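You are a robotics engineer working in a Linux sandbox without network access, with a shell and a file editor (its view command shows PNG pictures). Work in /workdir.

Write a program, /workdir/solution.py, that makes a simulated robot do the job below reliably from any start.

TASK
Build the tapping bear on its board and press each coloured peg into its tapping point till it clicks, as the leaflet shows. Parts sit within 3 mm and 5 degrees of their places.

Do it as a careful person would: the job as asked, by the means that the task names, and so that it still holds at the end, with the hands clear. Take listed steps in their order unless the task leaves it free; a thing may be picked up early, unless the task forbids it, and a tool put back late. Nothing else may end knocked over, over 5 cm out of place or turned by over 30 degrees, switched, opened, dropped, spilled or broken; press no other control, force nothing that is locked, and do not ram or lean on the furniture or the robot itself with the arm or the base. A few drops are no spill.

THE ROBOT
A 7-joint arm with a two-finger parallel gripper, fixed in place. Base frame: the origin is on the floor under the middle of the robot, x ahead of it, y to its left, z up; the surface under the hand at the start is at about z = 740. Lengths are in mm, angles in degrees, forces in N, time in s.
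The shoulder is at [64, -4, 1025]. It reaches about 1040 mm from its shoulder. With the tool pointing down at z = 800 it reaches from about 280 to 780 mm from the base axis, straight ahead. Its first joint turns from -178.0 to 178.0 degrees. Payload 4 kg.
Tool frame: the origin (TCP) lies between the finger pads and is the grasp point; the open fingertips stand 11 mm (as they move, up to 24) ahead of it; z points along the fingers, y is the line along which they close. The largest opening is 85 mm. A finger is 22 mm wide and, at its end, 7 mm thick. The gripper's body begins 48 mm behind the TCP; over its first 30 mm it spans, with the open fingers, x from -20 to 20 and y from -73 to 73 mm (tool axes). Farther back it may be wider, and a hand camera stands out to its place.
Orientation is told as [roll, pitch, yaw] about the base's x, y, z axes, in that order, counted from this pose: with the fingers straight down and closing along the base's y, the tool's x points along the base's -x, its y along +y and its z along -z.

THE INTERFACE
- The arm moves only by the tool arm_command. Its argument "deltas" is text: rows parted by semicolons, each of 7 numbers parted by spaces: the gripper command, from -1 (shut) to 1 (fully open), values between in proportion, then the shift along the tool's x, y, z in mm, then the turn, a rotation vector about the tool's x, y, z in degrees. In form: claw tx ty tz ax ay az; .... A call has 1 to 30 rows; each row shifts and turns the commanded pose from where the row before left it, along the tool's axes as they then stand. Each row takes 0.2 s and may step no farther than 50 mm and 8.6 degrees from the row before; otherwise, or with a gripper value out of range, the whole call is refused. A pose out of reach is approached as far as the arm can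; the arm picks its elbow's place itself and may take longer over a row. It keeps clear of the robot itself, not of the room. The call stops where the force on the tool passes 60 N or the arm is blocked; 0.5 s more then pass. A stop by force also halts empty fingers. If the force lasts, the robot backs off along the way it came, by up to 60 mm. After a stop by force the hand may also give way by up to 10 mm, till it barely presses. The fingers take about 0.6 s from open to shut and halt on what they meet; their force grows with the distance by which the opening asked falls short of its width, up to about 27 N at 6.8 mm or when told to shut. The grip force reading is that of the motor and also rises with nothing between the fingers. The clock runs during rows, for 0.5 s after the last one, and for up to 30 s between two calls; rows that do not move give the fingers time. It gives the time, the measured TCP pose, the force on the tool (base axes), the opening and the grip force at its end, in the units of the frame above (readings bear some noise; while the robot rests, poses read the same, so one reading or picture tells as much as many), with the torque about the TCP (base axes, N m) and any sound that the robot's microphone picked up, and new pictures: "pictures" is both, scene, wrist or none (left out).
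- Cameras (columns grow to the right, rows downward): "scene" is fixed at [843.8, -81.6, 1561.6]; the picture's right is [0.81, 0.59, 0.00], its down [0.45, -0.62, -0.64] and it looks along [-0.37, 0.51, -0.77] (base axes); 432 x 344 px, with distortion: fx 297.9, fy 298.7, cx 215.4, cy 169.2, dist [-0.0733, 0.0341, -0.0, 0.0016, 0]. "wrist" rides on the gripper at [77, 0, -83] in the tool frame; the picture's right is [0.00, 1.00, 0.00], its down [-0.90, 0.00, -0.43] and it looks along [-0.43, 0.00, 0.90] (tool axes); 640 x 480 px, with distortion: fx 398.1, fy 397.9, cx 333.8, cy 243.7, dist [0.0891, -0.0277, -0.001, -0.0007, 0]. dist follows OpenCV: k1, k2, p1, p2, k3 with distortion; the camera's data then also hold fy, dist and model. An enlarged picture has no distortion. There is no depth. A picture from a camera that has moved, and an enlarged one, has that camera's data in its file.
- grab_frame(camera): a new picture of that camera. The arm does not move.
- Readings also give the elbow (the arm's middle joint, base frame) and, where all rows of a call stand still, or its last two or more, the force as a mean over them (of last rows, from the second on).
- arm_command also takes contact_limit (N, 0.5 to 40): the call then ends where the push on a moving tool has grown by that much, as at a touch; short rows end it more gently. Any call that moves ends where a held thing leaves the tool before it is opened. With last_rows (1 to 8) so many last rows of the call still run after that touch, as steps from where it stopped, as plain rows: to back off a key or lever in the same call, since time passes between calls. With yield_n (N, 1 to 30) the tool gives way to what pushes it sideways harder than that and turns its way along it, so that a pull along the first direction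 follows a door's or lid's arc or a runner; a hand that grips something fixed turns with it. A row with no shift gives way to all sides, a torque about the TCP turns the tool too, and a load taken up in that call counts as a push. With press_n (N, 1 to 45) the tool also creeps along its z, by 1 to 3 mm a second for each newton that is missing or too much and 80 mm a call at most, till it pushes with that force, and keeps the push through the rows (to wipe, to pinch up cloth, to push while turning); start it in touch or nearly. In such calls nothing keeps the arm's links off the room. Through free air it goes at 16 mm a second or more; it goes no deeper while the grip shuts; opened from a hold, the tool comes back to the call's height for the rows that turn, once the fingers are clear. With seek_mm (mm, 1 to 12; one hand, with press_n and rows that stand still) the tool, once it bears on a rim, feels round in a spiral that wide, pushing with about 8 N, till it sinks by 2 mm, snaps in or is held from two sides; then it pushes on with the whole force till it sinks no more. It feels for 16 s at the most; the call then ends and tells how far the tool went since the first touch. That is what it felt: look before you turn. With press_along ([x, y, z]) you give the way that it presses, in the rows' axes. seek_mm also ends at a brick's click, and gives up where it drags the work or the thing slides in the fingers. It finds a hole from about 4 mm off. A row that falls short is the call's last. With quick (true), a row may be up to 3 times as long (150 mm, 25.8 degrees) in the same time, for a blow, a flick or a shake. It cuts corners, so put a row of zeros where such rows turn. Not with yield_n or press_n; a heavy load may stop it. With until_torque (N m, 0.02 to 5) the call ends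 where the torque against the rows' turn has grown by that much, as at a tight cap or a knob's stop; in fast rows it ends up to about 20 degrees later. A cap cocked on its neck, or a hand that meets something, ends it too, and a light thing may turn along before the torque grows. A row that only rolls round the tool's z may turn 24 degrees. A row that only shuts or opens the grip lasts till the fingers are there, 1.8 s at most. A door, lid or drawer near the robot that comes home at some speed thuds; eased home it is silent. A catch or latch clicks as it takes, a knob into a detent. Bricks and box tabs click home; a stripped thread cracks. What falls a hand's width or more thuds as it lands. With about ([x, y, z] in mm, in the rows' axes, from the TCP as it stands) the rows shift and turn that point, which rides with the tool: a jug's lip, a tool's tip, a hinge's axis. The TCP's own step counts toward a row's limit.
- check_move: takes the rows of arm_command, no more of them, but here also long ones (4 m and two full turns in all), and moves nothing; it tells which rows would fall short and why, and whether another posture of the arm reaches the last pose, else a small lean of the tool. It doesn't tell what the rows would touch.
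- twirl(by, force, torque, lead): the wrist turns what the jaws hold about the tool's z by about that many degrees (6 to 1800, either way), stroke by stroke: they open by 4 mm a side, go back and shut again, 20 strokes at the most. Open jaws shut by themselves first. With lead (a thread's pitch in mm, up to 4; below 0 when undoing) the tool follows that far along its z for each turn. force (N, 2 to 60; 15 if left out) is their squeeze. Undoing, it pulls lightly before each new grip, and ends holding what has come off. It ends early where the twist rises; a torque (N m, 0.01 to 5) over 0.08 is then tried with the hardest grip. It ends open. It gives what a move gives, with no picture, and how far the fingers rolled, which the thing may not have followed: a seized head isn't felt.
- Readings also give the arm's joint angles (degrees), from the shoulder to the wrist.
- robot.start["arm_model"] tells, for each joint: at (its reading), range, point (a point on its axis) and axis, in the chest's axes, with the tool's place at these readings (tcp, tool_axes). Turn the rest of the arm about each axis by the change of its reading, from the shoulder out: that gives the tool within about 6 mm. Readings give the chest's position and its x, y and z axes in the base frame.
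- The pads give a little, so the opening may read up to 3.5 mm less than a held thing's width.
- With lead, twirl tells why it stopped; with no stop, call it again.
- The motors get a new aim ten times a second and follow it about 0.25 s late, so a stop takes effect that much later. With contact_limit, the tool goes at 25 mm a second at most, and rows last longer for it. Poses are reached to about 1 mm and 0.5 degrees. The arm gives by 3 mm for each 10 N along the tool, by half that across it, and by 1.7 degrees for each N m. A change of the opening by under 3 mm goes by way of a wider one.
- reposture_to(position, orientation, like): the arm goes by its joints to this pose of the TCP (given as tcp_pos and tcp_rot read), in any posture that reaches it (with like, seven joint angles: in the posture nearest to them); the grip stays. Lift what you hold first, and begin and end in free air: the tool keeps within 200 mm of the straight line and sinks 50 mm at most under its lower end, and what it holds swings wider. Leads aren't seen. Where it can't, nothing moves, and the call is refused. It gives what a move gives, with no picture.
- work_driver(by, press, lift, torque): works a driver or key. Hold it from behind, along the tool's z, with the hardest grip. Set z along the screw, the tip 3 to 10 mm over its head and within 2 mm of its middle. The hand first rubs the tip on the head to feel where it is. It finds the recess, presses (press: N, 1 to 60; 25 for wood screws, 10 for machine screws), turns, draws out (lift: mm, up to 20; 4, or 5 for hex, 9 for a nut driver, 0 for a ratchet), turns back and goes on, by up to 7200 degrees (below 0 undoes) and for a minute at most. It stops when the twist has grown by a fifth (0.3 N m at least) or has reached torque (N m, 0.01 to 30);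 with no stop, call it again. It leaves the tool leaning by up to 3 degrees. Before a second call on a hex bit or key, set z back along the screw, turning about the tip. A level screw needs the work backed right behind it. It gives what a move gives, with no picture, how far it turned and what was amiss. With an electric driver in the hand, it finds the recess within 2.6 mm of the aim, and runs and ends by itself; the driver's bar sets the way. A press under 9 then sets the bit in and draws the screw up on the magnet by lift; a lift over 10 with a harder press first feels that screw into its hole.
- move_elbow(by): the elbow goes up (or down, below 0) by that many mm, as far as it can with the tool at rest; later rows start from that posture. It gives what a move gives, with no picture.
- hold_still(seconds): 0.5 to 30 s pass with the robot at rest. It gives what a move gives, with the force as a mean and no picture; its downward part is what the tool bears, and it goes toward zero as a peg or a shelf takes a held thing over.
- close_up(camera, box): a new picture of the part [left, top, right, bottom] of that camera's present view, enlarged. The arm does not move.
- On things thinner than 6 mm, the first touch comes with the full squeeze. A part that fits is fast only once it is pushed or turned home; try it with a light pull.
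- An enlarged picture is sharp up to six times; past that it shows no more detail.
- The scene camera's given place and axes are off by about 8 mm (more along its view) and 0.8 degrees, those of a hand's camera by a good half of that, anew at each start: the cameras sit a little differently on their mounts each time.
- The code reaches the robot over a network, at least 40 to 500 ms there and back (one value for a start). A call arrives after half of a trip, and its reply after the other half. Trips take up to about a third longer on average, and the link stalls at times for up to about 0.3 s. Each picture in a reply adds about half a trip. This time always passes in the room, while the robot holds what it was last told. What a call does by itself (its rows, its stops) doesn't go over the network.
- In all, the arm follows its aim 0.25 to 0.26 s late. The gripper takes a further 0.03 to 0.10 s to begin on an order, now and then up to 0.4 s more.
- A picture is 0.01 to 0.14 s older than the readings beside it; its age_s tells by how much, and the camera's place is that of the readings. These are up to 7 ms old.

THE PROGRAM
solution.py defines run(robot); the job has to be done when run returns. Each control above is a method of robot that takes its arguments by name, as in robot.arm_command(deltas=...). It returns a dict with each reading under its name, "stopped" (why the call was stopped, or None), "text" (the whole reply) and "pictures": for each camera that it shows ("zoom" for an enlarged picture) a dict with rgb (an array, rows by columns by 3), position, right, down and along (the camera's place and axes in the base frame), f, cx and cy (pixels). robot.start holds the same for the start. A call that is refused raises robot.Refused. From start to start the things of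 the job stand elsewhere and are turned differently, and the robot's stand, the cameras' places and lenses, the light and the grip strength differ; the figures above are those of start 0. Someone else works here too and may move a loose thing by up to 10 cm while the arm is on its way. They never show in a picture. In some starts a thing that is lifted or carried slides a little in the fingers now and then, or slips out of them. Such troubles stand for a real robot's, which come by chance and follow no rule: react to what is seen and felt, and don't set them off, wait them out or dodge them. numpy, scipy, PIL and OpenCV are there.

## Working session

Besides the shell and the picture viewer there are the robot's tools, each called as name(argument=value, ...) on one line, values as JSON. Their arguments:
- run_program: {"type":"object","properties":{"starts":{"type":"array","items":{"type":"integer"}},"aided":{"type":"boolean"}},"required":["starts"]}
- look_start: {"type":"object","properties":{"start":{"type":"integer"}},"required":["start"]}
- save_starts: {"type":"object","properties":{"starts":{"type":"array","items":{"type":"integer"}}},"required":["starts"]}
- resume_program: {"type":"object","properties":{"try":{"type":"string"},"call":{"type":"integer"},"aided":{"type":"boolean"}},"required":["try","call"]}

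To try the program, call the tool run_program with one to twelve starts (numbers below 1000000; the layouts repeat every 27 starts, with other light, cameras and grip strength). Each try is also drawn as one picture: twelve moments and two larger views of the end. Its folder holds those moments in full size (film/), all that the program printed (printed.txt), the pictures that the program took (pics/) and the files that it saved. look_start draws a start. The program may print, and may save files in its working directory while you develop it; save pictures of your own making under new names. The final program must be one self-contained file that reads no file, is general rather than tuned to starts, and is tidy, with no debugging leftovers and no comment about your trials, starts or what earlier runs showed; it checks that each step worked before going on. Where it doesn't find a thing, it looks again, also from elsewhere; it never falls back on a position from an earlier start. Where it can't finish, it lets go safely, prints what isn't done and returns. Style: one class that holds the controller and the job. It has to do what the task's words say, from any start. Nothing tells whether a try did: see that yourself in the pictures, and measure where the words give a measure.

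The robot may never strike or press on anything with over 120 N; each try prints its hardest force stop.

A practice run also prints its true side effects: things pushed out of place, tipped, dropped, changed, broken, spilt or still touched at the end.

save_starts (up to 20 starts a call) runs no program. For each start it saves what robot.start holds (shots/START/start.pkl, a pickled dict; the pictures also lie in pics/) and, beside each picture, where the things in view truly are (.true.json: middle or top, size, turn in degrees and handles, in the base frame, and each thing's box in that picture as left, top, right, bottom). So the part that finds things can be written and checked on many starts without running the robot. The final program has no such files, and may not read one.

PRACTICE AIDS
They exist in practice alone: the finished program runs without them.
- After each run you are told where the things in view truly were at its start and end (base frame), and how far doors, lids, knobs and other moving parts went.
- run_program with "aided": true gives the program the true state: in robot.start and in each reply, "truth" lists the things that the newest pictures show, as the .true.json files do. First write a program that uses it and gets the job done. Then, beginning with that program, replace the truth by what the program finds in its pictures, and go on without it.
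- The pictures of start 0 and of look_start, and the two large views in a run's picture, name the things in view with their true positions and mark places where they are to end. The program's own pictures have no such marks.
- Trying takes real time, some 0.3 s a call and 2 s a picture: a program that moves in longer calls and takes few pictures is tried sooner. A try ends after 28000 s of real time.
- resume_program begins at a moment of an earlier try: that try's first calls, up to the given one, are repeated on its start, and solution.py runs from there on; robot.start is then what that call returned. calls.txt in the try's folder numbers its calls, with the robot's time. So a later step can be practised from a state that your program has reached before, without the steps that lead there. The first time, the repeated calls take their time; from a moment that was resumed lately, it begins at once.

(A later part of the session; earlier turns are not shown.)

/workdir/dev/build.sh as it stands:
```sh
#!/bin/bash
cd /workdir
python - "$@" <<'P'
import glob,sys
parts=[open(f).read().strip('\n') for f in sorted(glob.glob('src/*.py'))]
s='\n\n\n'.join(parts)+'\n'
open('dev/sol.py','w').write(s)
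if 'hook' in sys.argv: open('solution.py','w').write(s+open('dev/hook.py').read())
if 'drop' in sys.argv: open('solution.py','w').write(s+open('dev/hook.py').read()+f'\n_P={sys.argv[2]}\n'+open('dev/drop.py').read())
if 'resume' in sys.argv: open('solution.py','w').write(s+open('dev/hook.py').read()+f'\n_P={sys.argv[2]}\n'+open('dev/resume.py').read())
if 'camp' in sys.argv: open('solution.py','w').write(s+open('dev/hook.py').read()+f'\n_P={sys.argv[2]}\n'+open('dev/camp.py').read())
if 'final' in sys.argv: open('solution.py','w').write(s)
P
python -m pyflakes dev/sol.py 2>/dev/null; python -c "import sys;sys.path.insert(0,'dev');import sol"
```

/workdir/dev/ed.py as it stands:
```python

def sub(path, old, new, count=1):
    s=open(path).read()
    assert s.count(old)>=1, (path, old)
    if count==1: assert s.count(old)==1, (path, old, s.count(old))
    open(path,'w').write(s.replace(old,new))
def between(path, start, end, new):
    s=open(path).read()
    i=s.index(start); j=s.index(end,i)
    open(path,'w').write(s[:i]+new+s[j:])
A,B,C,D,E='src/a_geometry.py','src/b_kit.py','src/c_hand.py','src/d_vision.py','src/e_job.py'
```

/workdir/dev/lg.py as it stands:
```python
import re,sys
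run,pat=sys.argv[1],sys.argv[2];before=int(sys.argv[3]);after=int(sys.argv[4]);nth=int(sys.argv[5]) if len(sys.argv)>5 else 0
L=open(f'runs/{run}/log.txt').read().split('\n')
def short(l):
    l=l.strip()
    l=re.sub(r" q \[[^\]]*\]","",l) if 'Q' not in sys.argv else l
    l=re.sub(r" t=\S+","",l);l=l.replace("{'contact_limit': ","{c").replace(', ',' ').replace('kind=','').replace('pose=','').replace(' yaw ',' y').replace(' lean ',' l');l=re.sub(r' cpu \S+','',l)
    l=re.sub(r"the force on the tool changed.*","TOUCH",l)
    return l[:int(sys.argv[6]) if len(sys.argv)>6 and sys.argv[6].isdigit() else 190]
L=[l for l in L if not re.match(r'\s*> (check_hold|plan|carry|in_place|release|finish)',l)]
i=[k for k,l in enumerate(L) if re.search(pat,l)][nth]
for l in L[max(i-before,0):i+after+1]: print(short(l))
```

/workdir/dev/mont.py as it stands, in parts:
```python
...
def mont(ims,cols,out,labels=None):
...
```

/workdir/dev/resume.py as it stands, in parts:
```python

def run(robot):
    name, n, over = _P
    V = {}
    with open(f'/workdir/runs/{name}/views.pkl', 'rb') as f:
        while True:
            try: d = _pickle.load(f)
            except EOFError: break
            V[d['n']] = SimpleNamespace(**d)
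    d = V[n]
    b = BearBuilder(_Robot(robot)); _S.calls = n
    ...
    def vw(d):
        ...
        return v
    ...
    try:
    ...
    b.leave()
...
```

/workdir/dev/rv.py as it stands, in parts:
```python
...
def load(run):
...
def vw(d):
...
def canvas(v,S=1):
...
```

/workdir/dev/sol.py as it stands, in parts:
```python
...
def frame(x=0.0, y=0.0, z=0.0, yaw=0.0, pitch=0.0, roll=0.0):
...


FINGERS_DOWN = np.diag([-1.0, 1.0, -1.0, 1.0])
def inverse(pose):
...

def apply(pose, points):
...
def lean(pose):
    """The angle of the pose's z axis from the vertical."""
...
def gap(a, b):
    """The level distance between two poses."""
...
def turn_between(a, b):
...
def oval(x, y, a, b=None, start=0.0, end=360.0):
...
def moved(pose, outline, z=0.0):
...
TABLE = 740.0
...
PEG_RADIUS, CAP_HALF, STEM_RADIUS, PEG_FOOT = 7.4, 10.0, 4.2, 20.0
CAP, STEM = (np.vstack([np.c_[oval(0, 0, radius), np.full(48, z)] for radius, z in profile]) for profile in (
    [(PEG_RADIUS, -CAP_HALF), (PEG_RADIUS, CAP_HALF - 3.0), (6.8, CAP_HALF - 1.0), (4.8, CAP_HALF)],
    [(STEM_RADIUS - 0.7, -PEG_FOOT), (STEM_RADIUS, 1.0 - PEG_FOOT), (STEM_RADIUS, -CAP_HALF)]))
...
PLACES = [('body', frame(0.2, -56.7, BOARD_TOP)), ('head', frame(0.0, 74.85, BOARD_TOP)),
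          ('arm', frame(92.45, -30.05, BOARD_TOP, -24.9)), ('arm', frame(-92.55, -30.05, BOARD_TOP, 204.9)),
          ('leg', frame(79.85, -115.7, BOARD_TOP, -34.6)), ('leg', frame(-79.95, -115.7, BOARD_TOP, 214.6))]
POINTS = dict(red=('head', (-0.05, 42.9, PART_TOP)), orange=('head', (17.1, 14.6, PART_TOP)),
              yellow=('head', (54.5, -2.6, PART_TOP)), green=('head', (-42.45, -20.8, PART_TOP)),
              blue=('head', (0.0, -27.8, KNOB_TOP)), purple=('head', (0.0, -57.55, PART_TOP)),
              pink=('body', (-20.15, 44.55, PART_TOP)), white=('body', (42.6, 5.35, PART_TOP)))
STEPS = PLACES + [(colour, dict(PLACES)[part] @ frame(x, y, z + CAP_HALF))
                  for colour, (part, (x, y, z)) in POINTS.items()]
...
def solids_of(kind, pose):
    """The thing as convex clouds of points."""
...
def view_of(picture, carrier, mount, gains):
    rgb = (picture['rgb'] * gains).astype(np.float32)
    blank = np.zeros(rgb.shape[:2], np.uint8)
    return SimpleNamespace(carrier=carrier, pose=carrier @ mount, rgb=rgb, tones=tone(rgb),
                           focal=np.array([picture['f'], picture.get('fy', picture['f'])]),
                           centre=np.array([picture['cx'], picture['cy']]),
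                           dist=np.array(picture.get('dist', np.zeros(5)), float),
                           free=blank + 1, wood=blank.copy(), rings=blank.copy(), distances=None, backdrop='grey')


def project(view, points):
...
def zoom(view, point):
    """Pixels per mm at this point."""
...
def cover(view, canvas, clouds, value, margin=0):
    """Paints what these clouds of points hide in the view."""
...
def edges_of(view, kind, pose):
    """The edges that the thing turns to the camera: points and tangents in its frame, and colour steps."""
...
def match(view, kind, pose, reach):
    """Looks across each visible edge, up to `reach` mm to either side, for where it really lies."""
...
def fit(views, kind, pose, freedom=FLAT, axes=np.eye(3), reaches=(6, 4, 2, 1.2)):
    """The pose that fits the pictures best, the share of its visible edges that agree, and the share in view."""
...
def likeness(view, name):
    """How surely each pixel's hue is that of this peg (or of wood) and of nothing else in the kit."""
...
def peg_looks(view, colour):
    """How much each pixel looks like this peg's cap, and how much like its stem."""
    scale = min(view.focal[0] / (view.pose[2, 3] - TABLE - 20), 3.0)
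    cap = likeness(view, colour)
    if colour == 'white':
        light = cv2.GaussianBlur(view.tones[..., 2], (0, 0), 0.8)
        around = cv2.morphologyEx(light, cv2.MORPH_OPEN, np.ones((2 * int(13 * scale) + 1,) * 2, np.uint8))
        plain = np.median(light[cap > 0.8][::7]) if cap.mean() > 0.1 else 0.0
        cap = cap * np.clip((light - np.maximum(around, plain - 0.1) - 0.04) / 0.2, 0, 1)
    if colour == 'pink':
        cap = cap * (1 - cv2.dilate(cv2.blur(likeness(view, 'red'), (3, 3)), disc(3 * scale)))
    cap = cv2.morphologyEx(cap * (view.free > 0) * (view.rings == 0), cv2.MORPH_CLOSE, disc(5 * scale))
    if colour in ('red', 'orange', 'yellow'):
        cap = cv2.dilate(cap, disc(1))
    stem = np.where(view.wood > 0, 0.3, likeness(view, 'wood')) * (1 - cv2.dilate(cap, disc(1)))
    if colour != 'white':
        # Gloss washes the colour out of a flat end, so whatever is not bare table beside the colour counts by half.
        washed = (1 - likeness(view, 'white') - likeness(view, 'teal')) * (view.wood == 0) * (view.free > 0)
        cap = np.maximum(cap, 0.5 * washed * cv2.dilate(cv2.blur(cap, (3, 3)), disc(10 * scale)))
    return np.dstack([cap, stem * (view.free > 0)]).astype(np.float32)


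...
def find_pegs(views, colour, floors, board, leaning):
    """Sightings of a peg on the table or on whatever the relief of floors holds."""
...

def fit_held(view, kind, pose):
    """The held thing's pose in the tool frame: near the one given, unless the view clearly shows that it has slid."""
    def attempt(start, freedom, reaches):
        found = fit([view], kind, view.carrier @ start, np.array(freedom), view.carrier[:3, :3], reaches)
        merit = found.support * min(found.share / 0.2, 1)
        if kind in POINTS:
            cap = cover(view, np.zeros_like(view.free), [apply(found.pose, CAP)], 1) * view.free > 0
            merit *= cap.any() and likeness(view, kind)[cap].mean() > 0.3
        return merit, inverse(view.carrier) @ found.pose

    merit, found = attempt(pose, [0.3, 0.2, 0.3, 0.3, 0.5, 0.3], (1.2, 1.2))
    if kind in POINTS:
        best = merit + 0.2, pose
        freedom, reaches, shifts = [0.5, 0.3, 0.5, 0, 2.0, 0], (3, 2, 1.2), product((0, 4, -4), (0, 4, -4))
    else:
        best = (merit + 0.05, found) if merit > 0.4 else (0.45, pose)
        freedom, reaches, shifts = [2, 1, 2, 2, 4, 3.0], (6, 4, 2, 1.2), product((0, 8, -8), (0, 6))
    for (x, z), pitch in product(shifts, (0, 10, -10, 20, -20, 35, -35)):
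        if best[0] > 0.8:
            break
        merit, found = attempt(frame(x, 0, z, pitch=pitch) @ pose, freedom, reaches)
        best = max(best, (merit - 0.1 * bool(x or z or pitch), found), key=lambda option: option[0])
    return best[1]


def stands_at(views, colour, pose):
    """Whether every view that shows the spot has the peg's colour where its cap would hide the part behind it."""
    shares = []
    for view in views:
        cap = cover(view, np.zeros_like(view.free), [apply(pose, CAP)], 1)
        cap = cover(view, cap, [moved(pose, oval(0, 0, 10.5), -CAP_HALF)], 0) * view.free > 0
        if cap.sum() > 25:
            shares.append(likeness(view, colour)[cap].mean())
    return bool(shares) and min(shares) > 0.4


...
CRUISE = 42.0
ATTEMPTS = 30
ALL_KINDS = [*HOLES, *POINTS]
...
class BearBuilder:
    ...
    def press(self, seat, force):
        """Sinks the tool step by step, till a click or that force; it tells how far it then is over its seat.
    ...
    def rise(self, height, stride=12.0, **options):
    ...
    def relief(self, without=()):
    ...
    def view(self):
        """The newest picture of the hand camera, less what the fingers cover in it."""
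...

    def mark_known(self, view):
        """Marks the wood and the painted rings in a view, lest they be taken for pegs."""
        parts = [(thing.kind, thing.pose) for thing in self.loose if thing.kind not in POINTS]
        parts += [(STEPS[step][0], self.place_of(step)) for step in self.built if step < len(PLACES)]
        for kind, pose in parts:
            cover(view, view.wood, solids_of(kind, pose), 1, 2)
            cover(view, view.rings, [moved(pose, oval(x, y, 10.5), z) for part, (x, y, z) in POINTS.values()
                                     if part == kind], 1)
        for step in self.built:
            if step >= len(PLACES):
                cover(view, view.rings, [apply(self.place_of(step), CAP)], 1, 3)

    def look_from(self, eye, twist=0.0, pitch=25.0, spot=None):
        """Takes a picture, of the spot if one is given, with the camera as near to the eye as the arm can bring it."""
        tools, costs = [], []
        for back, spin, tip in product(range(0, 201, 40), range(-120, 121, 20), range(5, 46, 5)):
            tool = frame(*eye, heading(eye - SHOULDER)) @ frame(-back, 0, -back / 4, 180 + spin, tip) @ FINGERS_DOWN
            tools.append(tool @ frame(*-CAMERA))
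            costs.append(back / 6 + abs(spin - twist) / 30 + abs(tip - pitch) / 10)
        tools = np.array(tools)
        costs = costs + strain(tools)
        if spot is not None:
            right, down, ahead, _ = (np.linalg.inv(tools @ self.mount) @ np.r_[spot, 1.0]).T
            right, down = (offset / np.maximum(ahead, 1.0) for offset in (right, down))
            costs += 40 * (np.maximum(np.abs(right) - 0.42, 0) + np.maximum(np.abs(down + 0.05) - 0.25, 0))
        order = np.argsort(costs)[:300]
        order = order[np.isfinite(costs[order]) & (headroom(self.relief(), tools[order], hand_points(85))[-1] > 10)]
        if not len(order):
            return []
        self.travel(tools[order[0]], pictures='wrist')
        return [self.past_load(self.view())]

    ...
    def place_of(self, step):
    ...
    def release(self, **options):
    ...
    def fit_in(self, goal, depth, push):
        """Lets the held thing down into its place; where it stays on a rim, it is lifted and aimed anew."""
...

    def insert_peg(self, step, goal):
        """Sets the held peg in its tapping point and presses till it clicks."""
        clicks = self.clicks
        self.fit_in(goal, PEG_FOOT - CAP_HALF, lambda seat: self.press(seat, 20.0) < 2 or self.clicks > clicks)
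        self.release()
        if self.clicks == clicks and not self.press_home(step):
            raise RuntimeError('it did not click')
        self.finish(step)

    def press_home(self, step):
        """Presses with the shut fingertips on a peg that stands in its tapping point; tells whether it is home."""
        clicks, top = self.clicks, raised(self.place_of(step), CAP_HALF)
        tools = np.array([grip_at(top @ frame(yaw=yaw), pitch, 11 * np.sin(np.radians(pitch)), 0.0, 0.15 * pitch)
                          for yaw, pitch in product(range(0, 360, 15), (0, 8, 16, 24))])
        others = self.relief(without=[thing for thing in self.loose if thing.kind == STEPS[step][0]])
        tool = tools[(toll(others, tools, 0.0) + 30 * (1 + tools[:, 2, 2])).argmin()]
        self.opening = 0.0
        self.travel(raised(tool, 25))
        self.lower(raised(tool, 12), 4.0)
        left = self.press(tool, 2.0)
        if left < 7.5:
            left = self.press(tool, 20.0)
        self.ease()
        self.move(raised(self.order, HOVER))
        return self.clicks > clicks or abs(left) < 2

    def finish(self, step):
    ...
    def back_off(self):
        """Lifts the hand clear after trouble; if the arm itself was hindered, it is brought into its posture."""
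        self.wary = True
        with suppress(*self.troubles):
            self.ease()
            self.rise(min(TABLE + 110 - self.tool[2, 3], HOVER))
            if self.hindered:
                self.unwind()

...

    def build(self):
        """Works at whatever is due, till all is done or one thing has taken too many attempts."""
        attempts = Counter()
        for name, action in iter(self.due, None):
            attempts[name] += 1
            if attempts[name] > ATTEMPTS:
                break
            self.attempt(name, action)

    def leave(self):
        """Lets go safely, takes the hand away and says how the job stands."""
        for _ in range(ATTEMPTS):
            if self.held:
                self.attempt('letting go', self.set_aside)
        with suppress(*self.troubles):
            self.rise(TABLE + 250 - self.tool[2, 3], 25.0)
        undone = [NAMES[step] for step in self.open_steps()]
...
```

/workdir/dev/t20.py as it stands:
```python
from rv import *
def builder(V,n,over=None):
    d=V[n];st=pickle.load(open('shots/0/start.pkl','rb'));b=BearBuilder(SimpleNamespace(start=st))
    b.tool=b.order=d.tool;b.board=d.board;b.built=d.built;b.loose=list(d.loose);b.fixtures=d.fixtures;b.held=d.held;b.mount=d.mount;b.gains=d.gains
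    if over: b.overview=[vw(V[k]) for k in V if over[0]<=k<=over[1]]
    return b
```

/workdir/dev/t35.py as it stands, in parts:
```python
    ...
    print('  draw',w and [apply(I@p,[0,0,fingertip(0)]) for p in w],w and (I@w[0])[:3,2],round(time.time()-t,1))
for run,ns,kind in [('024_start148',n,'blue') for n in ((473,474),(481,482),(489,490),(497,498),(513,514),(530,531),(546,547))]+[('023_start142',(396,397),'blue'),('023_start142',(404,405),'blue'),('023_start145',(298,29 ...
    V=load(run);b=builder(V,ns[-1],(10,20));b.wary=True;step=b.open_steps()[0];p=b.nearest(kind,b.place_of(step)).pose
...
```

View /workdir/dev/m1.png

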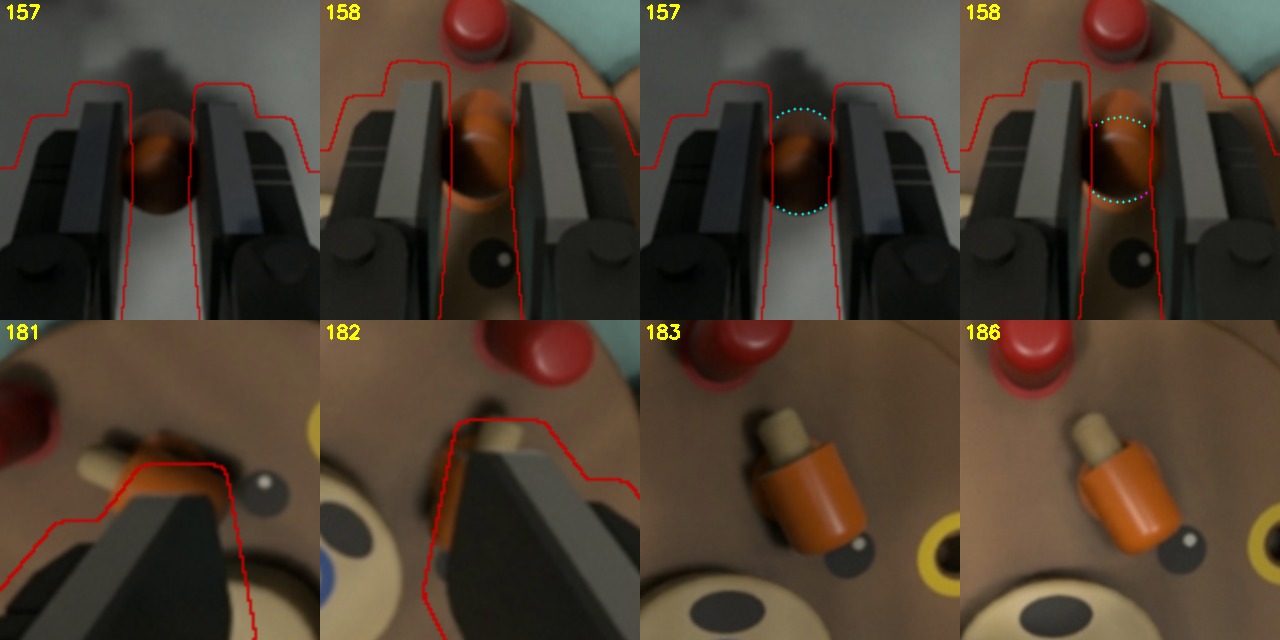

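```bash
cd /workdir && cat dev/rv.py && du -sh runs && ls runs/*/views.pkl | wc -l && cat > dev/t36.py <<'P'
from rv import *
import glob,re,os
rows=[]
for f in sorted(glob.glob('runs/*/views.pkl')):
    run=f.split('/')[1]
    try: V=load(run)
    except Exception as e: print(run,'bad',e);continue
    for n,d in V.items():
        if d.held is not None and d.held.kind in POINTS and not hasattr(d,'x'):
            rows.append((run,n,d))
print(len(rows))
pickle.dump([(r,n,SimpleNamespace(**{k:v for k,v in vars(d).items() if k not in('loose','fixtures')})) for r,n,d in rows],open('dev/holds.pkl','wb'))
P
python dev/t36.py; ls -la dev/holds.pkl
```

```text
from off import *
def load(run):
    out={}
    with open(f'runs/{run}/views.pkl','rb') as f:
        while True:
            try: d=pickle.load(f)
            except EOFError: break
            out[d['n']]=SimpleNamespace(**d)
    return out
def vw(d):
    pic=dict(d.pic);pic['rgb']=cv2.imdecode(pic['rgb'],1)
    v=view_of(pic,d.tool,d.mount,d.gains)
    cover(v,v.free,[apply(d.tool,corners(b)) for b in finger_boxes(d.width)],0,4)
    return v
def canvas(v,S=1):
    im=np.ascontiguousarray(v.rgb[:,:,::-1].clip(0,255).astype(np.uint8));e=cv2.morphologyEx(v.free,cv2.MORPH_GRADIENT,np.ones((2,2),np.uint8))>0;im[e]=(0,0,200)
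    return cv2.resize(im,None,fx=S,fy=S)
def dots(im,v,k,pose,S=1,good=(0,255,0)):
    m=match(v,k,pose,1.2)
    if not m: return im
    e=misses(v,m,pose);ok=np.abs(e)<max(.9*zoom(v,pose[:3,3]),1.1)
    for u,o,w in zip(project(v,apply(pose,m.points)),ok,m.weights):
        cv2.circle(im,tuple(np.round((u+.5)*S-.5).astype(int)),1,(255,0,255) if w<.5 else good if o else (0,0,255),-1)
    return im
if __name__=='__main__':
    V=load(sys.argv[1]);ims=[];ns=[int(a) for a in sys.argv[2:]]
    for n in ns:
        d=V[n];v=vw(d);im=canvas(v)
        if d.held:
            dots(im,v,d.held.kind,d.tool@d.held.pose,good=(255,255,0))
            cover(v,v.free,solids_of(d.held.kind,d.tool@d.held.pose),0,5)
        if d.board is not None: dots(im,v,d.built,d.board)
        for t in d.loose: dots(im,v,t.kind,t.pose)
        ims.append(im)
    mont(ims,min(len(ims),3 if len(ims)!=4 else 2),'dev/m1.png',ns)
4.9G	runs
60
1166
-rw-r--r-- 1 agent agent 111308097 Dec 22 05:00 dev/holds.pkl
```

```bash
cd /workdir && cat > dev/t37.py <<'P'
from rv import *
R=pickle.load(open('dev/holds.pkl','rb'))
def pit(p): return Rotation.from_matrix(p[:3,:3]@FINGERS_DOWN[:3,:3]).as_euler('zyx',degrees=True)[1]
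out=[]
for run,n,d in R:
    v=vw(d);k=d.held.kind;pose=d.held.pose
    f=fit([v],k,v.carrier@pose,np.array([0.3,0.2,0.3,0.3,0.5,0.3]),v.carrier[:3,:3],(1.2,1.2))
    cap=cover(v,np.zeros_like(v.free),[apply(f.pose,CAP)],1)*v.free>0
    col=likeness(v,k)[cap].mean() if cap.any() else 0
    new=fit_held(v,k,pose)
    ch=not np.allclose(new,pose)
    out.append((run,n,k,f.support,f.share,col,ch,(new-pose)[[0,2],3],turn_between(new,pose),v.rgb[cap].mean() if cap.any() else 0,pose[[0,2],3],lean(pose)))
pickle.dump(out,open('dev/holds_out.pkl','wb'))
S=np.array([o[3] for o in out]);Cc=np.array([o[5] for o in out])
print('support pct',np.percentile(S,[1,5,10,25,50]),'colour pct',np.percentile(Cc,[1,5,10,25,50]))
for o in out:
    if o[6]: print(o[0],o[1],o[2],'sup %.2f sh %.2f col %.2f'%o[3:6],o[7].round(1),round(o[8]),'lum',round(o[9]),'lean',round(o[11]))
P
python dev/t37.py
```

```text
support pct [0.58 0.75 0.79 0.88 0.95] colour pct [0.24 0.39 0.49 0.64 0.77]
012_start12 145 green sup 0.56 sh 0.42 col 0.69 [-1.  4.] 12 lum 67 lean 131
014_start31 153 red sup 1.00 sh 0.42 col 0.28 [-7.   3.1] 24 lum 23 lean 164
014_start39 202 green sup 0.22 sh 0.39 col 0.72 [-1.6 -1.1] 1 lum 43 lean 130
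015_start32 166 orange sup 1.00 sh 0.40 col 0.28 [-6.8  4.4] 18 lum 22 lean 164
015_start74 165 red sup 0.92 sh 0.38 col 0.28 [ 9.5 -7.5] 38 lum 18 lean 164
016_start35 230 purple sup 1.00 sh 0.46 col 0.30 [-0.7  0.1] 1 lum 18 lean 90
019_start127 216 orange sup 1.00 sh 0.38 col 0.27 [-2.1  0.6] 12 lum 22 lean 164
019_start127 217 orange sup 0.55 sh 0.40 col 0.62 [1.1 0.4] 8 lum 27 lean 152
019_start127 401 white sup 0.60 sh 0.41 col 0.97 [0.9 0.7] 3 lum 52 lean 180
021_start132 181 red sup 0.23 sh 0.69 col 0.66 [-1.2 -1.1] 1 lum 36 lean 90
021_start132 298 orange sup 1.00 sh 0.40 col 0.29 [-1.2  0.9] 2 lum 20 lean 172
021_start132 384 yellow sup 0.52 sh 0.49 col 0.88 [0.9 0.7] 1 lum 46 lean 135
023_start140 268 orange sup 1.00 sh 0.38 col 0.23 [-6.4  2.7] 24 lum 25 lean 164
024_start148 308 orange sup 0.59 sh 0.42 col 0.45 [ 2.6 -1.3] 12 lum 87 lean 135
024_start151 270 orange sup 0.41 sh 0.43 col 0.57 [-2.3 -2.3] 6 lum 32 lean 180
024_start152 229 red sup 0.58 sh 0.45 col 0.49 [-1.1  3.3] 4 lum 106 lean 140
025_start153 504 white sup 0.45 sh 0.45 col 0.97 [ 2.4 -3.6] 16 lum 94 lean 135
025_start155 352 pink sup 0.36 sh 0.45 col 0.70 [-1.4 -0.6] 2 lum 43 lean 90
027_start217 148 red sup 1.00 sh 0.40 col 0.29 [-3.1  3.3] 1 lum 16 lean 172
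027_start218 204 green sup 0.49 sh 0.37 col 0.81 [-8.7  1.7] 20 lum 27 lean 159
027_start218 319 purple sup 0.60 sh 0.48 col 0.61 [-0.2 -0.2] 4 lum 24 lean 180
027_start221 157 orange sup 1.00 sh 0.38 col 0.26 [-4.5  1.6] 19 lum 25 lean 164
027_start224 178 red sup 1.00 sh 0.36 col 0.25 [-0.5  3. ] 12 lum 21 lean 172
027_start224 179 red sup 0.42 sh 0.42 col 0.40 [5.7 1.3] 4 lum 27 lean 160
```

```bash
cd /workdir && cat > dev/t38.py <<'P'
from rv import *
R={(r,n):d for r,n,d in pickle.load(open('dev/holds.pkl','rb'))}
def tile(key,gain=True):
    d=R[key];v=vw(d);k=d.held.kind;new=fit_held(v,k,d.held.pose)
    p=(d.tool@d.held.pose)[:3,3];u=project(v,p);S=107/(24*zoom(v,p))
    im=canvas(v,S);im=(255*(im/255.)**.6).astype(np.uint8)
    for pose,c in ((d.held.pose,(255,255,0)),(new,(0,255,255))):
        for q in project(v,apply(d.tool@pose,edges_of(v,k,d.tool@pose)[0])): cv2.circle(im,tuple(np.round((q+.5)*S-.5).astype(int)),1,c,-1)
        if np.allclose(new,d.held.pose): break
    return cv2.getRectSubPix(im,(214,214),tuple((u*S).tolist()))
if __name__=='__main__':
    keys=[('012_start12',145),('014_start39',202),('019_start127',401),('021_start132',181),('021_start132',384),('024_start148',308),('024_start151',270),('024_start152',229),('025_start153',504),('025_start155',352),('027_start218',203),('027_start218',204),('027_start218',205),('027_start218',319),('015_start74',165),('027_start224',178),('023_start140',268),('016_start35',230)]
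    mont([tile(k) for k in keys],6,'dev/m1.png',[f'{r[9:]} {n}' for r,n in keys])
P
python dev/t38.py
```

```text
(no output)
```

View /workdir/dev/m1.png

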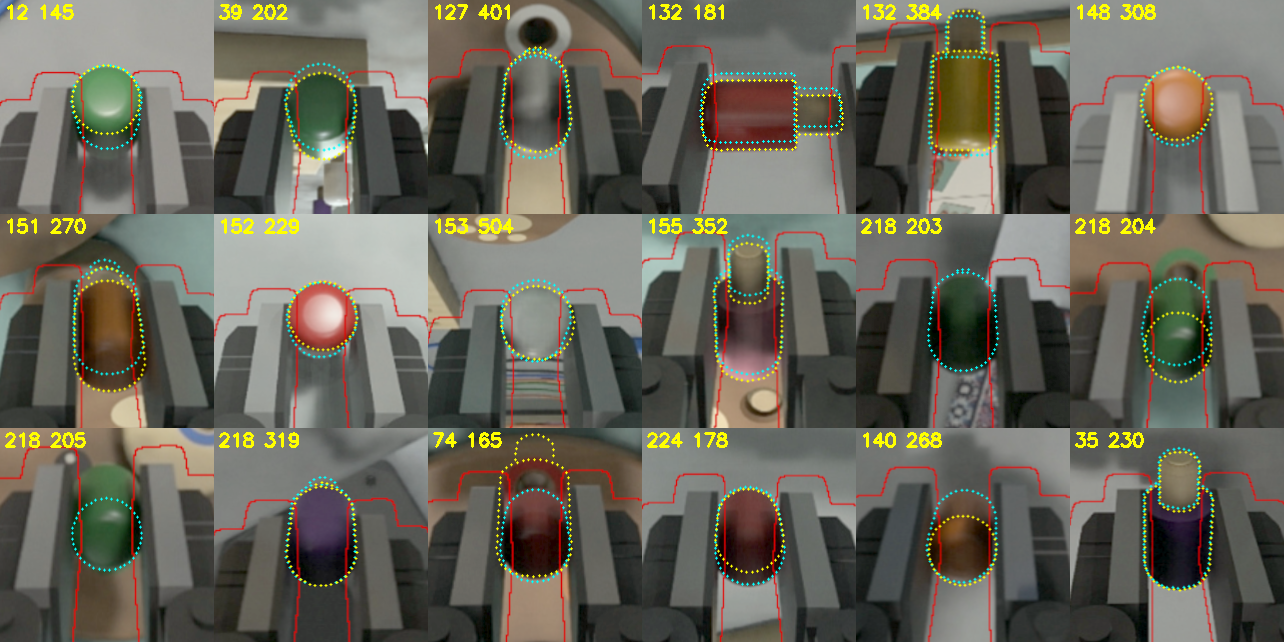

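```bash
cd /workdir && python dev/lg.py 027_start222 "did not get" 26 12 0 230 Q | grep -v "> locate\|< locate\|> advance\|back_off"; python dev/lg.py 027_start218 "did not click" 0 200 0 150 | grep -v "# \|> locate\|< locate\|> advance\|back_off" | head -40 | cut -c1-130 | grep -v "^{"
```

```text
# 43 arm 4  [424.0 706.3 849.7] [-0.2 16.3 -131.3] F [0.0 -0.2 -0.3] w 57.2 q [64 70 -2 23 7 71 -17]
> inspect {head [442.2 728.5 740.0 y-41.3 l0.0] share=0.98 support=0.89 merit=0.89 backdrop=grey}
# 44 arm 5  [472.8 649.5 892.6] [0.2 24.9 -122.7] F [-0.26 0.06 0.33] w 85.4 q [55 54 -6 54 8 47 -4]
# 45 arm 6  [385.3 756.6 888.9] [0.0 30.0 -113.3] F [-0.03 0.11 -0.03] w 85.4 q [64 60 -8 44 9 46 -4]
< inspect {head [505.4 759.4 740.9 y-47.6 l0.8] share=0.97 support=0.91 merit=0.83 backdrop=grey}
> inspect {head [505.4 759.4 740.9 y-47.6 l0.8] share=0.97 support=0.91 merit=0.83 backdrop=grey}
# 46 arm 4  [448.3 795.8 888.3] [0.2 35.1 -115.8] F [0.22 0.76 0.24] w 85.4 q [62 70 -8 25 8 50 -2]
# 47 arm 8  [538.4 688.3 889.3] [-0.2 29.8 -124.9] F [0.05 -0.19 -0.24] w 85.4 q [53 63 -7 37 7 50 -3]
< inspect {head [505.1 759.7 740.0 y-47.6 l0.0] share=0.92 support=0.84 merit=0.84 backdrop=grey}
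< plan {grip={head tool=[484.3 736.6 781.7 y72.4 l148.0] [1.9 12.9 50.4 y116.1 l148.0] width=46.17 lean=0.00 cost=8.23 opening=55.17} goal=[569.1 413.8 754.0 y-45.0 l0.0] final=True cost=11.87}
> pick {head [505.1 759.7 740.0 y-47.6 l0.0] share=0.92 support=0.84 merit=0.84 backdrop=grey} {head tool=[484.3 736.6 781.7 y72.4 l148.0] [1.9 12.9 50.4 y116.1 l148.0] width=46.17 lean=0.00 cost=8.23 opening=55.17}
# 48 arm 9  [483.7 736.3 828.0] [0.0 32.0 -107.7] F [0.14 0.31 -0.52] w 55.1 q [53 69 -15 39 7 42 14]
= refind {head [505.3 759.3 740.0 y-47.7 l0.0] share=0.87 support=0.98}
# 49 arm 10 {c4.0} [485.1 735.5 790.4] [0.0 32.0 -107.7] F [0.07 0.11 -0.34] w 55.1 q [53 72 -15 40 7 38 15]
# 50 arm 4 {c4.0} [484.9 736.2 781.2] [0.0 32.0 -107.7] F [0.09 0.09 0.2] w 55.1 q [53 72 -15 40 7 38 15]
# 51 arm 2  [484.8 736.2 781.4] [-0.1 32.0 -107.7] F [0.1 -0.19 0.12] w 46.4 q [53 72 -15 40 7 38 15]
# 52 arm 5  [484.7 736.9 806.1] [-0.1 31.9 -107.7] F [-0.17 0.02 -1.74] w 46.4 q [53 71 -15 39 7 40 14]
held [ 2.16 12.86 50.04] [-60.01 -32.07   0.01]
< plan {grip={head tool=[484.3 736.6 781.7 y72.4 l148.0] [2.2 12.9 50.0 y116.1 l147.9] width=46.17 lean=0.00 cost=8.23 opening=55.17} goal=[569.1 413.8 754.0 y-45.0 l0.0] final=True cost=3.60}
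> mount_part 1 [569.1 413.8 754.0 y-45.0 l0.0]
> fit_in [569.1 413.8 754.0 y-45.0 l0.0] 14.00 fn
> aim [569.1 413.8 754.0 y-45.0 l0.0] 31.00
# 53 arm 27  [486.1 734.5 1018.2] [-0.1 32.2 -107.7] F [-0.1 -0.7 -2.0] w 46.4 q [57 69 -12 2 3 78 15] ['out of reach approached as far as the arm can: row 6 (row 6: joint 4 at its end (1 is at the shoulder); short by 30.0 mm and 
! carry RuntimeError('the arm did not get where it was sent')
! aim RuntimeError('the arm did not get where it was sent')
! fit_in RuntimeError('the arm did not get where it was sent')
! mount_part RuntimeError('the arm did not get where it was sent')
! advance RuntimeError('the arm did not get where it was sent')
# 54 arm 2  [486.3 734.4 1018.0] [-0.1 32.2 -107.7] F [-0.19 -0.14 -1.69] w 46.4 q [57 69 -12 2 3 78 15]
> unwind
# 55 arm 4  [485.1 733.6 1025.2] [0.3 32.4 -107.5] F [0.1 -0.6 -1.3] w 46.4 q [57 68 -12 3 3 78 15] ['out of reach approached as far as the arm can: row 1 (row 1: joint 4 at its end (1 is at the shoulder); short by 9.0 mm and 0.0 
# 56 rep 1 {'position': [336.1135932530423 475.66930069208115 1080.0] 'orientation': [0 0 -120.13404471741552] 'like': [59.86595528258449 20 0 80 0 80 0]} [335.6 475.4 1080.2] [0.0 0.0 -120.1] F [-0.9 0.6 -1.6] w 46.4 q [66 34 14 
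< plan {grip={head tool=[484.3 736.6 781.7 y72.4 l148.0] [2.2 12.9 50.0 y116.1 l147.9] width=46.17 lean=0.00 cost=8.23 opening=55.17} goal=[569.1 413.8 754.0 y-45.0 l0.0] final=True cost=3.76}
> mount_part 1 [569.1 413.8 754.0 y-45.0 l0.0]
! insert_peg RuntimeError('it did not click')
! advance RuntimeError('it did not click')
= stands_at False
< in_place False
> inspect {green [522.8 501.6 773.7 y164.8 l0.3] merit=0.00}
> survey 0.00
> survey 70.00
> inspect {green [515.6 500.3 777.4 y164.9 l90.0] share=1.00 support=0.74 merit=0.41}
< inspect {green [515.5 499.7 777.4 y165.0 l90.0] share=1.00 support=0.91 merit=0.49}
< plan {grip={green tool=[507.2 501.9 797.1 y-15.0 l140.0] [-6.0 0.0 20.6 y-180.0 l130.0] width=14.80 lean=90.00 cost=4.53 opening
> pick {green [515.5 499.7 777.4 y165.0 l90.0] share=1.00 support=0.91 merit=0.49} {green tool=[507.2 501.9 797.1 y-15.0 l140.0] [
= refind {green [514.7 499.7 777.4 y165.0 l90.0] share=1.00 support=0.71}
held [-4.13  0.   20.8 ] [ 0.23 50.1  -0.2 ]
< plan {grip={green tool=[507.2 501.9 797.1 y-15.0 l140.0] [-4.1 0.0 20.8 y-179.9 l129.9] width=14.80 lean=90.00 cost=4.53 opening
> put_down [304.3 516.4 760.0 y-0.0 l0.0]
held [-4.13  0.   20.8 ] [ 0.23 50.1  -0.2 ]
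< carry view266
> press [285.7 516.5 770.2 y-179.8 l129.9] 1.50
< press 0.53
> inspect {green [304.3 517.2 760.7 y-0.0 l0.6] merit=0.00}
< inspect {green [304.8 517.3 760.0 y0.0 l0.0] share=1.00 support=0.82 merit=0.81}
< plan {grip={green tool=[304.1 516.0 782.6 y60.0 l172.0] [-1.6 0.0 22.6 y-180.0 l172.0] width=14.80 lean=0.00 cost=0.18 opening=2
> pick {green [304.8 517.3 760.0 y0.0 l0.0] share=1.00 support=0.82 merit=0.81} {green tool=[304.1 516.0 782.6 y60.0 l172.0] [-1.6
= refind {green [304.5 517.1 760.0 y0.0 l0.0] share=1.00 support=0.87}
held [-0.71  0.   21.92] [ 0.  -8.2  0.3]
< plan {grip={green tool=[304.1 516.0 782.6 y60.0 l172.0] [-0.7 0.0 21.9 y180.0 l171.8] width=14.80 lean=0.00 cost=0.18 opening=23
> insert_peg 9 [524.6 499.7 780.0 y-75.0 l0.0]
> fit_in [524.6 499.7 780.0 y-75.0 l0.0] 10.00 fn
> aim [524.6 499.7 780.0 y-75.0 l0.0] 27.00
```

```bash
cd /workdir && python - <<'P'
exec(open('dev/ed.py').read())
between(D,"def fit_held(","def stands_at(",'''def fit_held(view, kind, pose):
    """The held thing's pose in the tool frame: near the one given, unless the view clearly shows that it has slid.

    The fingers leave little of a peg's outline in view, so the farther a fit takes it, the better that has to be.
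    """
    def attempt(start, freedom, reaches):
        found = fit([view], kind, view.carrier @ start, np.array(freedom), view.carrier[:3, :3], reaches)
        return found.support * min(found.share / 0.2, 1), inverse(view.carrier) @ found.pose

    merit, found = attempt(pose, [0.3, 0.2, 0.3, 0.3, 0.5, 0.3], (1.2, 1.2))
    if kind in POINTS:
        best = merit + 0.2, pose
        freedom, reaches, shifts = [0.5, 0.3, 0.5, 0, 2.0, 0], (3, 2, 1.2), product((0, 3, -3), (0, 3, -3))
    else:
        best = (merit + 0.05, found) if merit > 0.4 else (0.45, pose)
        freedom, reaches, shifts = [2, 1, 2, 2, 4, 3.0], (6, 4, 2, 1.2), product((0, 8, -8), (0, 6))
    for (x, z), pitch in product(shifts, (0, 10, -10, 20, -20, 35, -35)):
        if best[0] > 0.8:
            break
        merit, found = attempt(frame(x, 0, z, pitch=pitch) @ pose, freedom, reaches)
        if kind in POINTS:
            merit -= 0.02 * np.linalg.norm(found[:3, 3] - pose[:3, 3]) + 0.012 * turn_between(pose, found)
        elif x or z or pitch:
            merit -= 0.1
        best = max(best, (merit, found), key=lambda option: option[0])
    return best[1]


''')
sub(D,"rings=blank.copy(), distances=None, backdrop='grey')","doubt=blank.astype(np.float32),\n                           distances=None, backdrop='grey')")
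sub(D,"cap * (view.free > 0) * (view.rings == 0)","cap * (view.free > 0) * (1 - view.doubt)")
between(E,"    def mark_known(","    def look_from(",'''    def mark_known(self, view):
        """Marks the wood and the painted rings in a view, lest they be taken for pegs.

        After trouble the rings still count by half, for a fallen peg may lie on one.
        """
        parts = [(thing.kind, thing.pose) for thing in self.loose if thing.kind not in POINTS]
        parts += [(STEPS[step][0], self.place_of(step)) for step in self.built if step < len(PLACES)]
        for kind, pose in parts:
            rings = [moved(pose, oval(x, y, 10.5), z) for part, (x, y, z) in POINTS.values() if part == kind]
            cover(view, view.wood, solids_of(kind, pose), 1, 2)
            cover(view, view.doubt, rings, 0.5 if self.wary else 1.0)
        for step in self.built:
            if step >= len(PLACES):
                cover(view, view.doubt, [apply(self.place_of(step), CAP)], 1.0, 3)

''')
between(E,"    def insert_peg(","    def press_home(",'''    def insert_peg(self, step, goal):
        """Sets the held peg in its tapping point and presses till it clicks.

        If it goes down twice without a click, it is let go and pressed from above.
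        """
        clicks, depths = self.clicks, []

        def push(seat):
            depths.append(self.press(seat, 20.0))
            return self.clicks > clicks or sum(depth < 2 for depth in depths) > 1

        self.fit_in(goal, PEG_FOOT - CAP_HALF, push)
        self.release()
        if self.clicks == clicks and not self.press_home(step):
            raise RuntimeError('it did not click')
        self.finish(step)

''')
sub(E,"        if left < 7.5:","        if -2 < left < 7.5:")
sub(E,"ATTEMPTS = 30","PATIENCE = 1300.0")
between(E,"    def build(self):","        with suppress(*self.troubles):\n            self.rise(TABLE + 250",'''    def build(self):
        """Works at whatever is due, till all is done or one thing has taken too long."""
        spent = Counter()
        for name, action in iter(self.due, None):
            if spent[name] > PATIENCE:
                break
            began = self.reply['time']
            self.attempt(name, action)
            spent[name] += max(self.reply['time'] - began, 40.0)

    def leave(self):
        """Lets go safely, takes the hand away and says how the job stands."""
        for _ in range(5):
            if self.held:
                self.attempt('letting go', self.set_aside)
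''')
P
dev/build.sh hook; python dev/t37.py; cat dev/t23.py
```

```text
support pct [0.58 0.75 0.79 0.88 0.95] colour pct [0.24 0.39 0.49 0.64 0.77]
012_start12 145 green sup 0.56 sh 0.42 col 0.69 [-0.5  3.1] 13 lum 67 lean 131
014_start39 202 green sup 0.22 sh 0.39 col 0.72 [-1.6 -1.1] 1 lum 43 lean 130
019_start127 401 white sup 0.60 sh 0.41 col 0.97 [0.9 0.7] 3 lum 52 lean 180
021_start132 181 red sup 0.23 sh 0.69 col 0.66 [-1.2 -1.1] 1 lum 36 lean 90
021_start132 384 yellow sup 0.52 sh 0.49 col 0.88 [0.9 0.7] 1 lum 46 lean 135
024_start148 308 orange sup 0.59 sh 0.42 col 0.45 [-1.1  2.3] 5 lum 87 lean 135
024_start151 270 orange sup 0.41 sh 0.43 col 0.57 [-0.9 -4.4] 7 lum 32 lean 180
024_start152 229 red sup 0.58 sh 0.45 col 0.49 [-0.7  2.7] 4 lum 106 lean 140
025_start153 504 white sup 0.45 sh 0.45 col 0.97 [-2.   1.9] 4 lum 94 lean 135
025_start155 352 pink sup 0.36 sh 0.45 col 0.70 [-1.4 -0.6] 2 lum 43 lean 90
027_start218 204 green sup 0.49 sh 0.37 col 0.81 [6.7 3. ] 1 lum 27 lean 159
027_start224 179 red sup 0.42 sh 0.42 col 0.40 [4.3 3.4] 1 lum 27 lean 160
# regression of the peg search on recorded tries
from t20 import *
import re
def cases(run):
    L=open(f'runs/{run}/log.txt').read().split('\n');V=load(run);last=[];out=[];sv=None
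    for i,l in enumerate(L):
        m=re.match(r'\s*# (\d+) ',l)
        if m and int(m[1]) in V: last.append(int(m[1]))
        if sv is None and re.match(r'\s*> survey',l): sv=[len(last)]
        if sv and len(sv)==1 and '> locate' in l: sv.append(len(last))
        m=re.match(r'\s*< locate \{kind=(\w+) pose=\[(\S+) (\S+) (\S+) yaw \S+ lean ([\d.]+)',l)
        if m and m[1] in POINTS and any('> check_hold' in x for x in L[i:i+14]): out.append((m[1],np.array([float(m[k]) for k in (2,3,4)]),float(m[5]),last[-2:]))
    return V,out,last[sv[0]:sv[1]]
if __name__=='__main__':
  for run in sys.argv[1:]:
    V,C,sv=cases(run);o=[];first={}
    if run=='014_start41': C.append(('yellow',np.array([589,20,750.]),180,[192,193]));C.append(('yellow',np.array([589,20,750.]),180,[202,203]));C.append(('yellow',np.array([589,20,750.]),180,[129,12]))
    if run=='014_start47': C.append(('white',np.array([533.7,306.4,747.4]),90,[299,300]))
    for k,p,ln,ns in C:
        first.setdefault(k,(p,ln));b=builder(V,ns[-1]);vs=[vw(V[n]) for n in ns];b.loose=[t for t in b.loose if t.kind!=k];b.identify(vs,[k])
        t=[t for t in b.loose if t.kind==k]
        if not t: o.append(k[:3]+':NONE');continue
        t=t[0];e=np.linalg.norm(t.pose[:3,3]-p);o.append(f'{k[:3]}:{t.merit:.2f}'+(f'!e{e:.1f}' if e>.8 else '')+('!LEAN' if abs(lean(t.pose)-ln)>5 else ''))
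    print(run[4:],'close',' '.join(o));o=[]
    b=builder(V,sv[-1]);b.loose=[];b.identify([vw(V[n]) for n in sv],ALL_KINDS)
    for k in POINTS:
        t=[t for t in b.loose if t.kind==k]
        if not t: o.append(k[:3]+':NONE');continue
        t=t[0];e=np.linalg.norm(t.pose[:3,3]-first[k][0]) if k in first else -1
        o.append(f'{k[:3]}:{t.merit:.2f}'+(f'!e{e:.0f}' if e>2 else '?' if e<0 else '')+('!LEAN' if k in first and abs(lean(t.pose)-first[k][1])>5 else ''))
    print('     survey',' '.join(o),flush=True)
```

```bash
cd /workdir && cat > dev/t39.py <<'P'
from t20 import *
def go(run,ns,kinds):
    V=load(run);b=builder(V,ns[-1]);b.wary=True;ns=[n for n in ns if n in V]
    b.loose=[t for t in b.loose if t.kind not in kinds];vs=[vw(V[n]) for n in ns]
    for v in vs:b.mark_known(v)
    fl=b.relief(without=[t for t in b.loose if t.kind in POINTS])
    for k in kinds:
        st=[s[0] for s in STEPS].index(k)
        print(run,ns,k,[(f.pose[:3,3].round(),round(lean(f.pose)),round(f.merit,2),round(f.support,2),'ringgap',round(gap(f.pose,b.place_of(st)))) for f in find_pegs(vs,k,fl,b.board,True)])
go('027_start221',(183,184),list(POINTS)[1:])
go('027_start221',(183,184,185,186),['orange'])
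go('027_start221',range(187,197),list(POINTS)[1:])
V=load('027_start218');print([n for n in V if 225<n<236])
go('027_start218',(229,230),list(POINTS)[3:])
go('027_start218',(229,230,231,232),['green'])
P
python dev/t39.py 2>&1 | sed 's/array//g; s/np.float64//g'
```

```text
Traceback (most recent call last):
  File "/workdir/dev/t39.py", line 10, in <module>
    go('027_start221',(183,184),list(POINTS)[1:])
    ~~^^^^^^^^^^^^^^^^^^^^^^^^^^^^^^^^^^^^^^^^^^^
  File "/workdir/dev/t39.py", line 3, in go
    V=load(run);b=builder(V,ns[-1]);b.wary=True;ns=[n for n in ns if n in V]
                  ~~~~~~~^^^^^^^^^^
  File "/workdir/dev/t20.py", line 3, in builder
    d=V[n];st=pickle.load(open('shots/0/start.pkl','rb'));b=BearBuilder(SimpleNamespace(start=st))
                                                            ~~~~~~~~~~~^^^^^^^^^^^^^^^^^^^^^^^^^^^
  File "/workdir/dev/sol.py", line 979, in __init__
    self.troubles = (RuntimeError, ValueError, cv2.error, robot.Refused)
                                                          ^^^^^^^^^^^^^
AttributeError: 'types.SimpleNamespace' object has no attribute 'Refused'
```

```bash
cd /workdir && sed -i 's/SimpleNamespace(start=st)/SimpleNamespace(start=st,Refused=KeyError)/' dev/t20.py && python dev/t39.py 2>&1 | sed 's/array//g; s/np.float64//g'
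```

```text
027_start221 [183, 184] orange [(([554., 372., 777.]), 90, (0.63), (0.8), 'ringgap', 5)]
027_start221 [183, 184] yellow []
027_start221 [183, 184] green []
027_start221 [183, 184] blue []
027_start221 [183, 184] purple []
027_start221 [183, 184] pink []
027_start221 [183, 184] white []
027_start221 [183, 184, 185, 186] orange [(([553., 372., 777.]), 90, (0.63), (0.82), 'ringgap', 5)]
027_start221 [187, 188, 189, 190, 191, 192, 193, 194, 195, 196] orange [(([554., 373., 777.]), 90, (0.45), (0.49), 'ringgap', 4)]
027_start221 [187, 188, 189, 190, 191, 192, 193, 194, 195, 196] yellow [(([669., -38., 760.]), 0, (0.88), (0.89), 'ringgap', 388)]
027_start221 [187, 188, 189, 190, 191, 192, 193, 194, 195, 196] green [(([343., 196., 760.]), 0, (0.63), (0.76), 'ringgap', 245)]
027_start221 [187, 188, 189, 190, 191, 192, 193, 194, 195, 196] blue [(([836.,  60., 747.]), 90, (0.58), (0.44), 'ringgap', 439), (([460.,  84., 760.]), 0, (0.61), (0.6), 'ringgap', 280), (([872., 127., 760.]), 0, (0.46), (0.18), 'ringgap', 426), (([913., 189., 760.]), 0, (0.46), (0.16), 'ringgap', 433), (([924.,  81., 760.]), 0, (0.44), (0.29), 'ringgap', 496), (([942., 114., 760.]), 0, (0.46), (0.39), 'ringgap', 493)]
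027_start221 [187, 188, 189, 190, 191, 192, 193, 194, 195, 196] purple [(([564., 168., 760.]), 0, (0.73), (0.77), 'ringgap', 184)]
027_start221 [187, 188, 189, 190, 191, 192, 193, 194, 195, 196] pink [(([804., 331., 760.]), 0, (0.86), (0.87), 'ringgap', 346), (([564., 168., 760.]), 0, (0.44), (0.77), 'ringgap', 195)]
027_start221 [187, 188, 189, 190, 191, 192, 193, 194, 195, 196] white [(([626., 119., 760.]), 0, (0.69), (0.63), 'ringgap', 206), (([441.,  70., 760.]), 0, (0.43), (0.32), 'ringgap', 192), (([626., 119., 760.]), 0, (0.69), (0.7), 'ringgap', 206), (([214., 296., 760.]), 0, (0.48), (0.47), 'ringgap', 264), (([247., 266., 760.]), 0, (0.43), (0.39), 'ringgap', 228), (([ 54., 425., 760.]), 0, (0.43), (0.41), 'ringgap', 453), (([151., 363., 760.]), 0, (0.45), (0.35), 'ringgap', 340), (([122., 390., 760.]), 0, (0.42), (0.25), 'ringgap', 376), (([ 87., 425., 760.]), 0, (0.45), (0.35), 'ringgap', 422), (([527., 625., 774.]), 0, (0.41), (0.28), 'ringgap', 370), (([526., 626., 777.]), 90, (0.51), (0.3), 'ringgap', 371), (([554., 578., 774.]), 0, (0.43), (0.15), 'ringgap', 329), (([673., 416., 774.]), 0, (0.43), (0.31), 'ringgap', 253), (([645., 465., 761.]), 90, (0.41), (0.34), 'ringgap', 267), (([647., 455., 777.]), 90, (0.44), (0.31), 'ringgap', 261), (([626., 119., 760.]), 0, (0.69), (0.69), 'ringgap', 206)]
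[227, 228, 229, 230, 231, 232, 233, 234, 235]
027_start218 [229, 230] green [(([516., 500., 777.]), 90, (0.65), (0.84), 'ringgap', 9)]
027_start218 [229, 230] blue []
027_start218 [229, 230] purple []
027_start218 [229, 230] pink []
027_start218 [229, 230] white []
027_start218 [229, 230, 231, 232] green [(([515., 500., 777.]), 90, (0.67), (0.91), 'ringgap', 9)]
```

```bash
cd /workdir && cat > dev/t40.py <<'P'
from t20 import *
import sol,re
def go(V,ns,kinds,doubt):
    b=builder(V,ns[-1]);b.wary=True;vs=[vw(V[n]) for n in ns]
    b.loose=[t for t in b.loose if t.kind not in kinds]
    for v in vs:b.mark_known(v);v.doubt[v.doubt==0.5]=doubt
    fl=b.relief(without=[t for t in b.loose if t.kind in POINTS]);o=[]
    for k in kinds:
        st=[s[0] for s in STEPS].index(k)
        o+=[f'{k[:3]}{f.merit:.2f}/{f.support:.2f}/l{lean(f.pose):.0f}' for f in find_pegs(vs,k,fl,b.board,True) if gap(f.pose,b.place_of(st))<16]
    return ' '.join(o)
cases=[('027_start221',(183,184)),('027_start218',(229,230))]
for run in ('025_start153','025_start155','025_start157','024_start150','024_start151','024_start152','023_start140','023_start145'):
    V=load(run);L=open(f'runs/{run}/log.txt').read().split('\n');i=[k for k,l in enumerate(L) if 'DROP red' in l][0]
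    ns=[int(m[1]) for l in L[i:i+60] if (m:=re.match(r'\s*# (\d+) ',l)) and int(m[1]) in V][:2];cases.append((run,tuple(ns)))
for run,ns in cases:
    V=load(run);kinds=[STEPS[s][0] for s in range(6,14) if s not in V[ns[-1]].built]
    print(run,ns,' | '.join(go(V,ns,kinds,d) for d in (0.5,0.3,0.0)),flush=True)
P
python dev/t40.py
```

```text
027_start221 (183, 184) ora0.63/0.80/l90 | ora0.69/0.80/l90 yel0.40/0.18/l90 pin0.44/0.74/l0 | ora0.70/0.58/l90 yel0.52/0.30/l90 gre0.51/0.91/l0 pin0.56/0.72/l0
027_start218 (229, 230) gre0.65/0.84/l90 | gre0.69/0.84/l90 | gre0.74/0.82/l90 pin0.50/0.69/l0 whi0.40/0.56/l90
025_start153 (153, 154)  |  | 
025_start155 (146, 147)  |  | pin0.48/0.63/l0 whi0.53/0.73/l0
025_start157 (148, 149)  |  | 
024_start150 (254, 255)  |  | pin0.53/0.75/l0
024_start151 (235, 236)  |  | 
024_start152 (220, 221)  |  | 
023_start140 (206, 207) yel0.41/0.69/l0 | yel0.54/0.69/l0 | red0.49/0.67/l0 ora0.63/1.00/l0 yel0.68/0.69/l0
023_start145 (208, 209) whi0.44/0.82/l0 | yel0.42/0.37/l90 whi0.57/0.82/l0 | red0.40/0.33/l90 ora0.44/0.29/l90 ora0.44/0.27/l90 yel0.52/0.37/l90 pin0.53/0.64/l0 whi0.72/0.82/l0 whi0.63/0.83/l33
```

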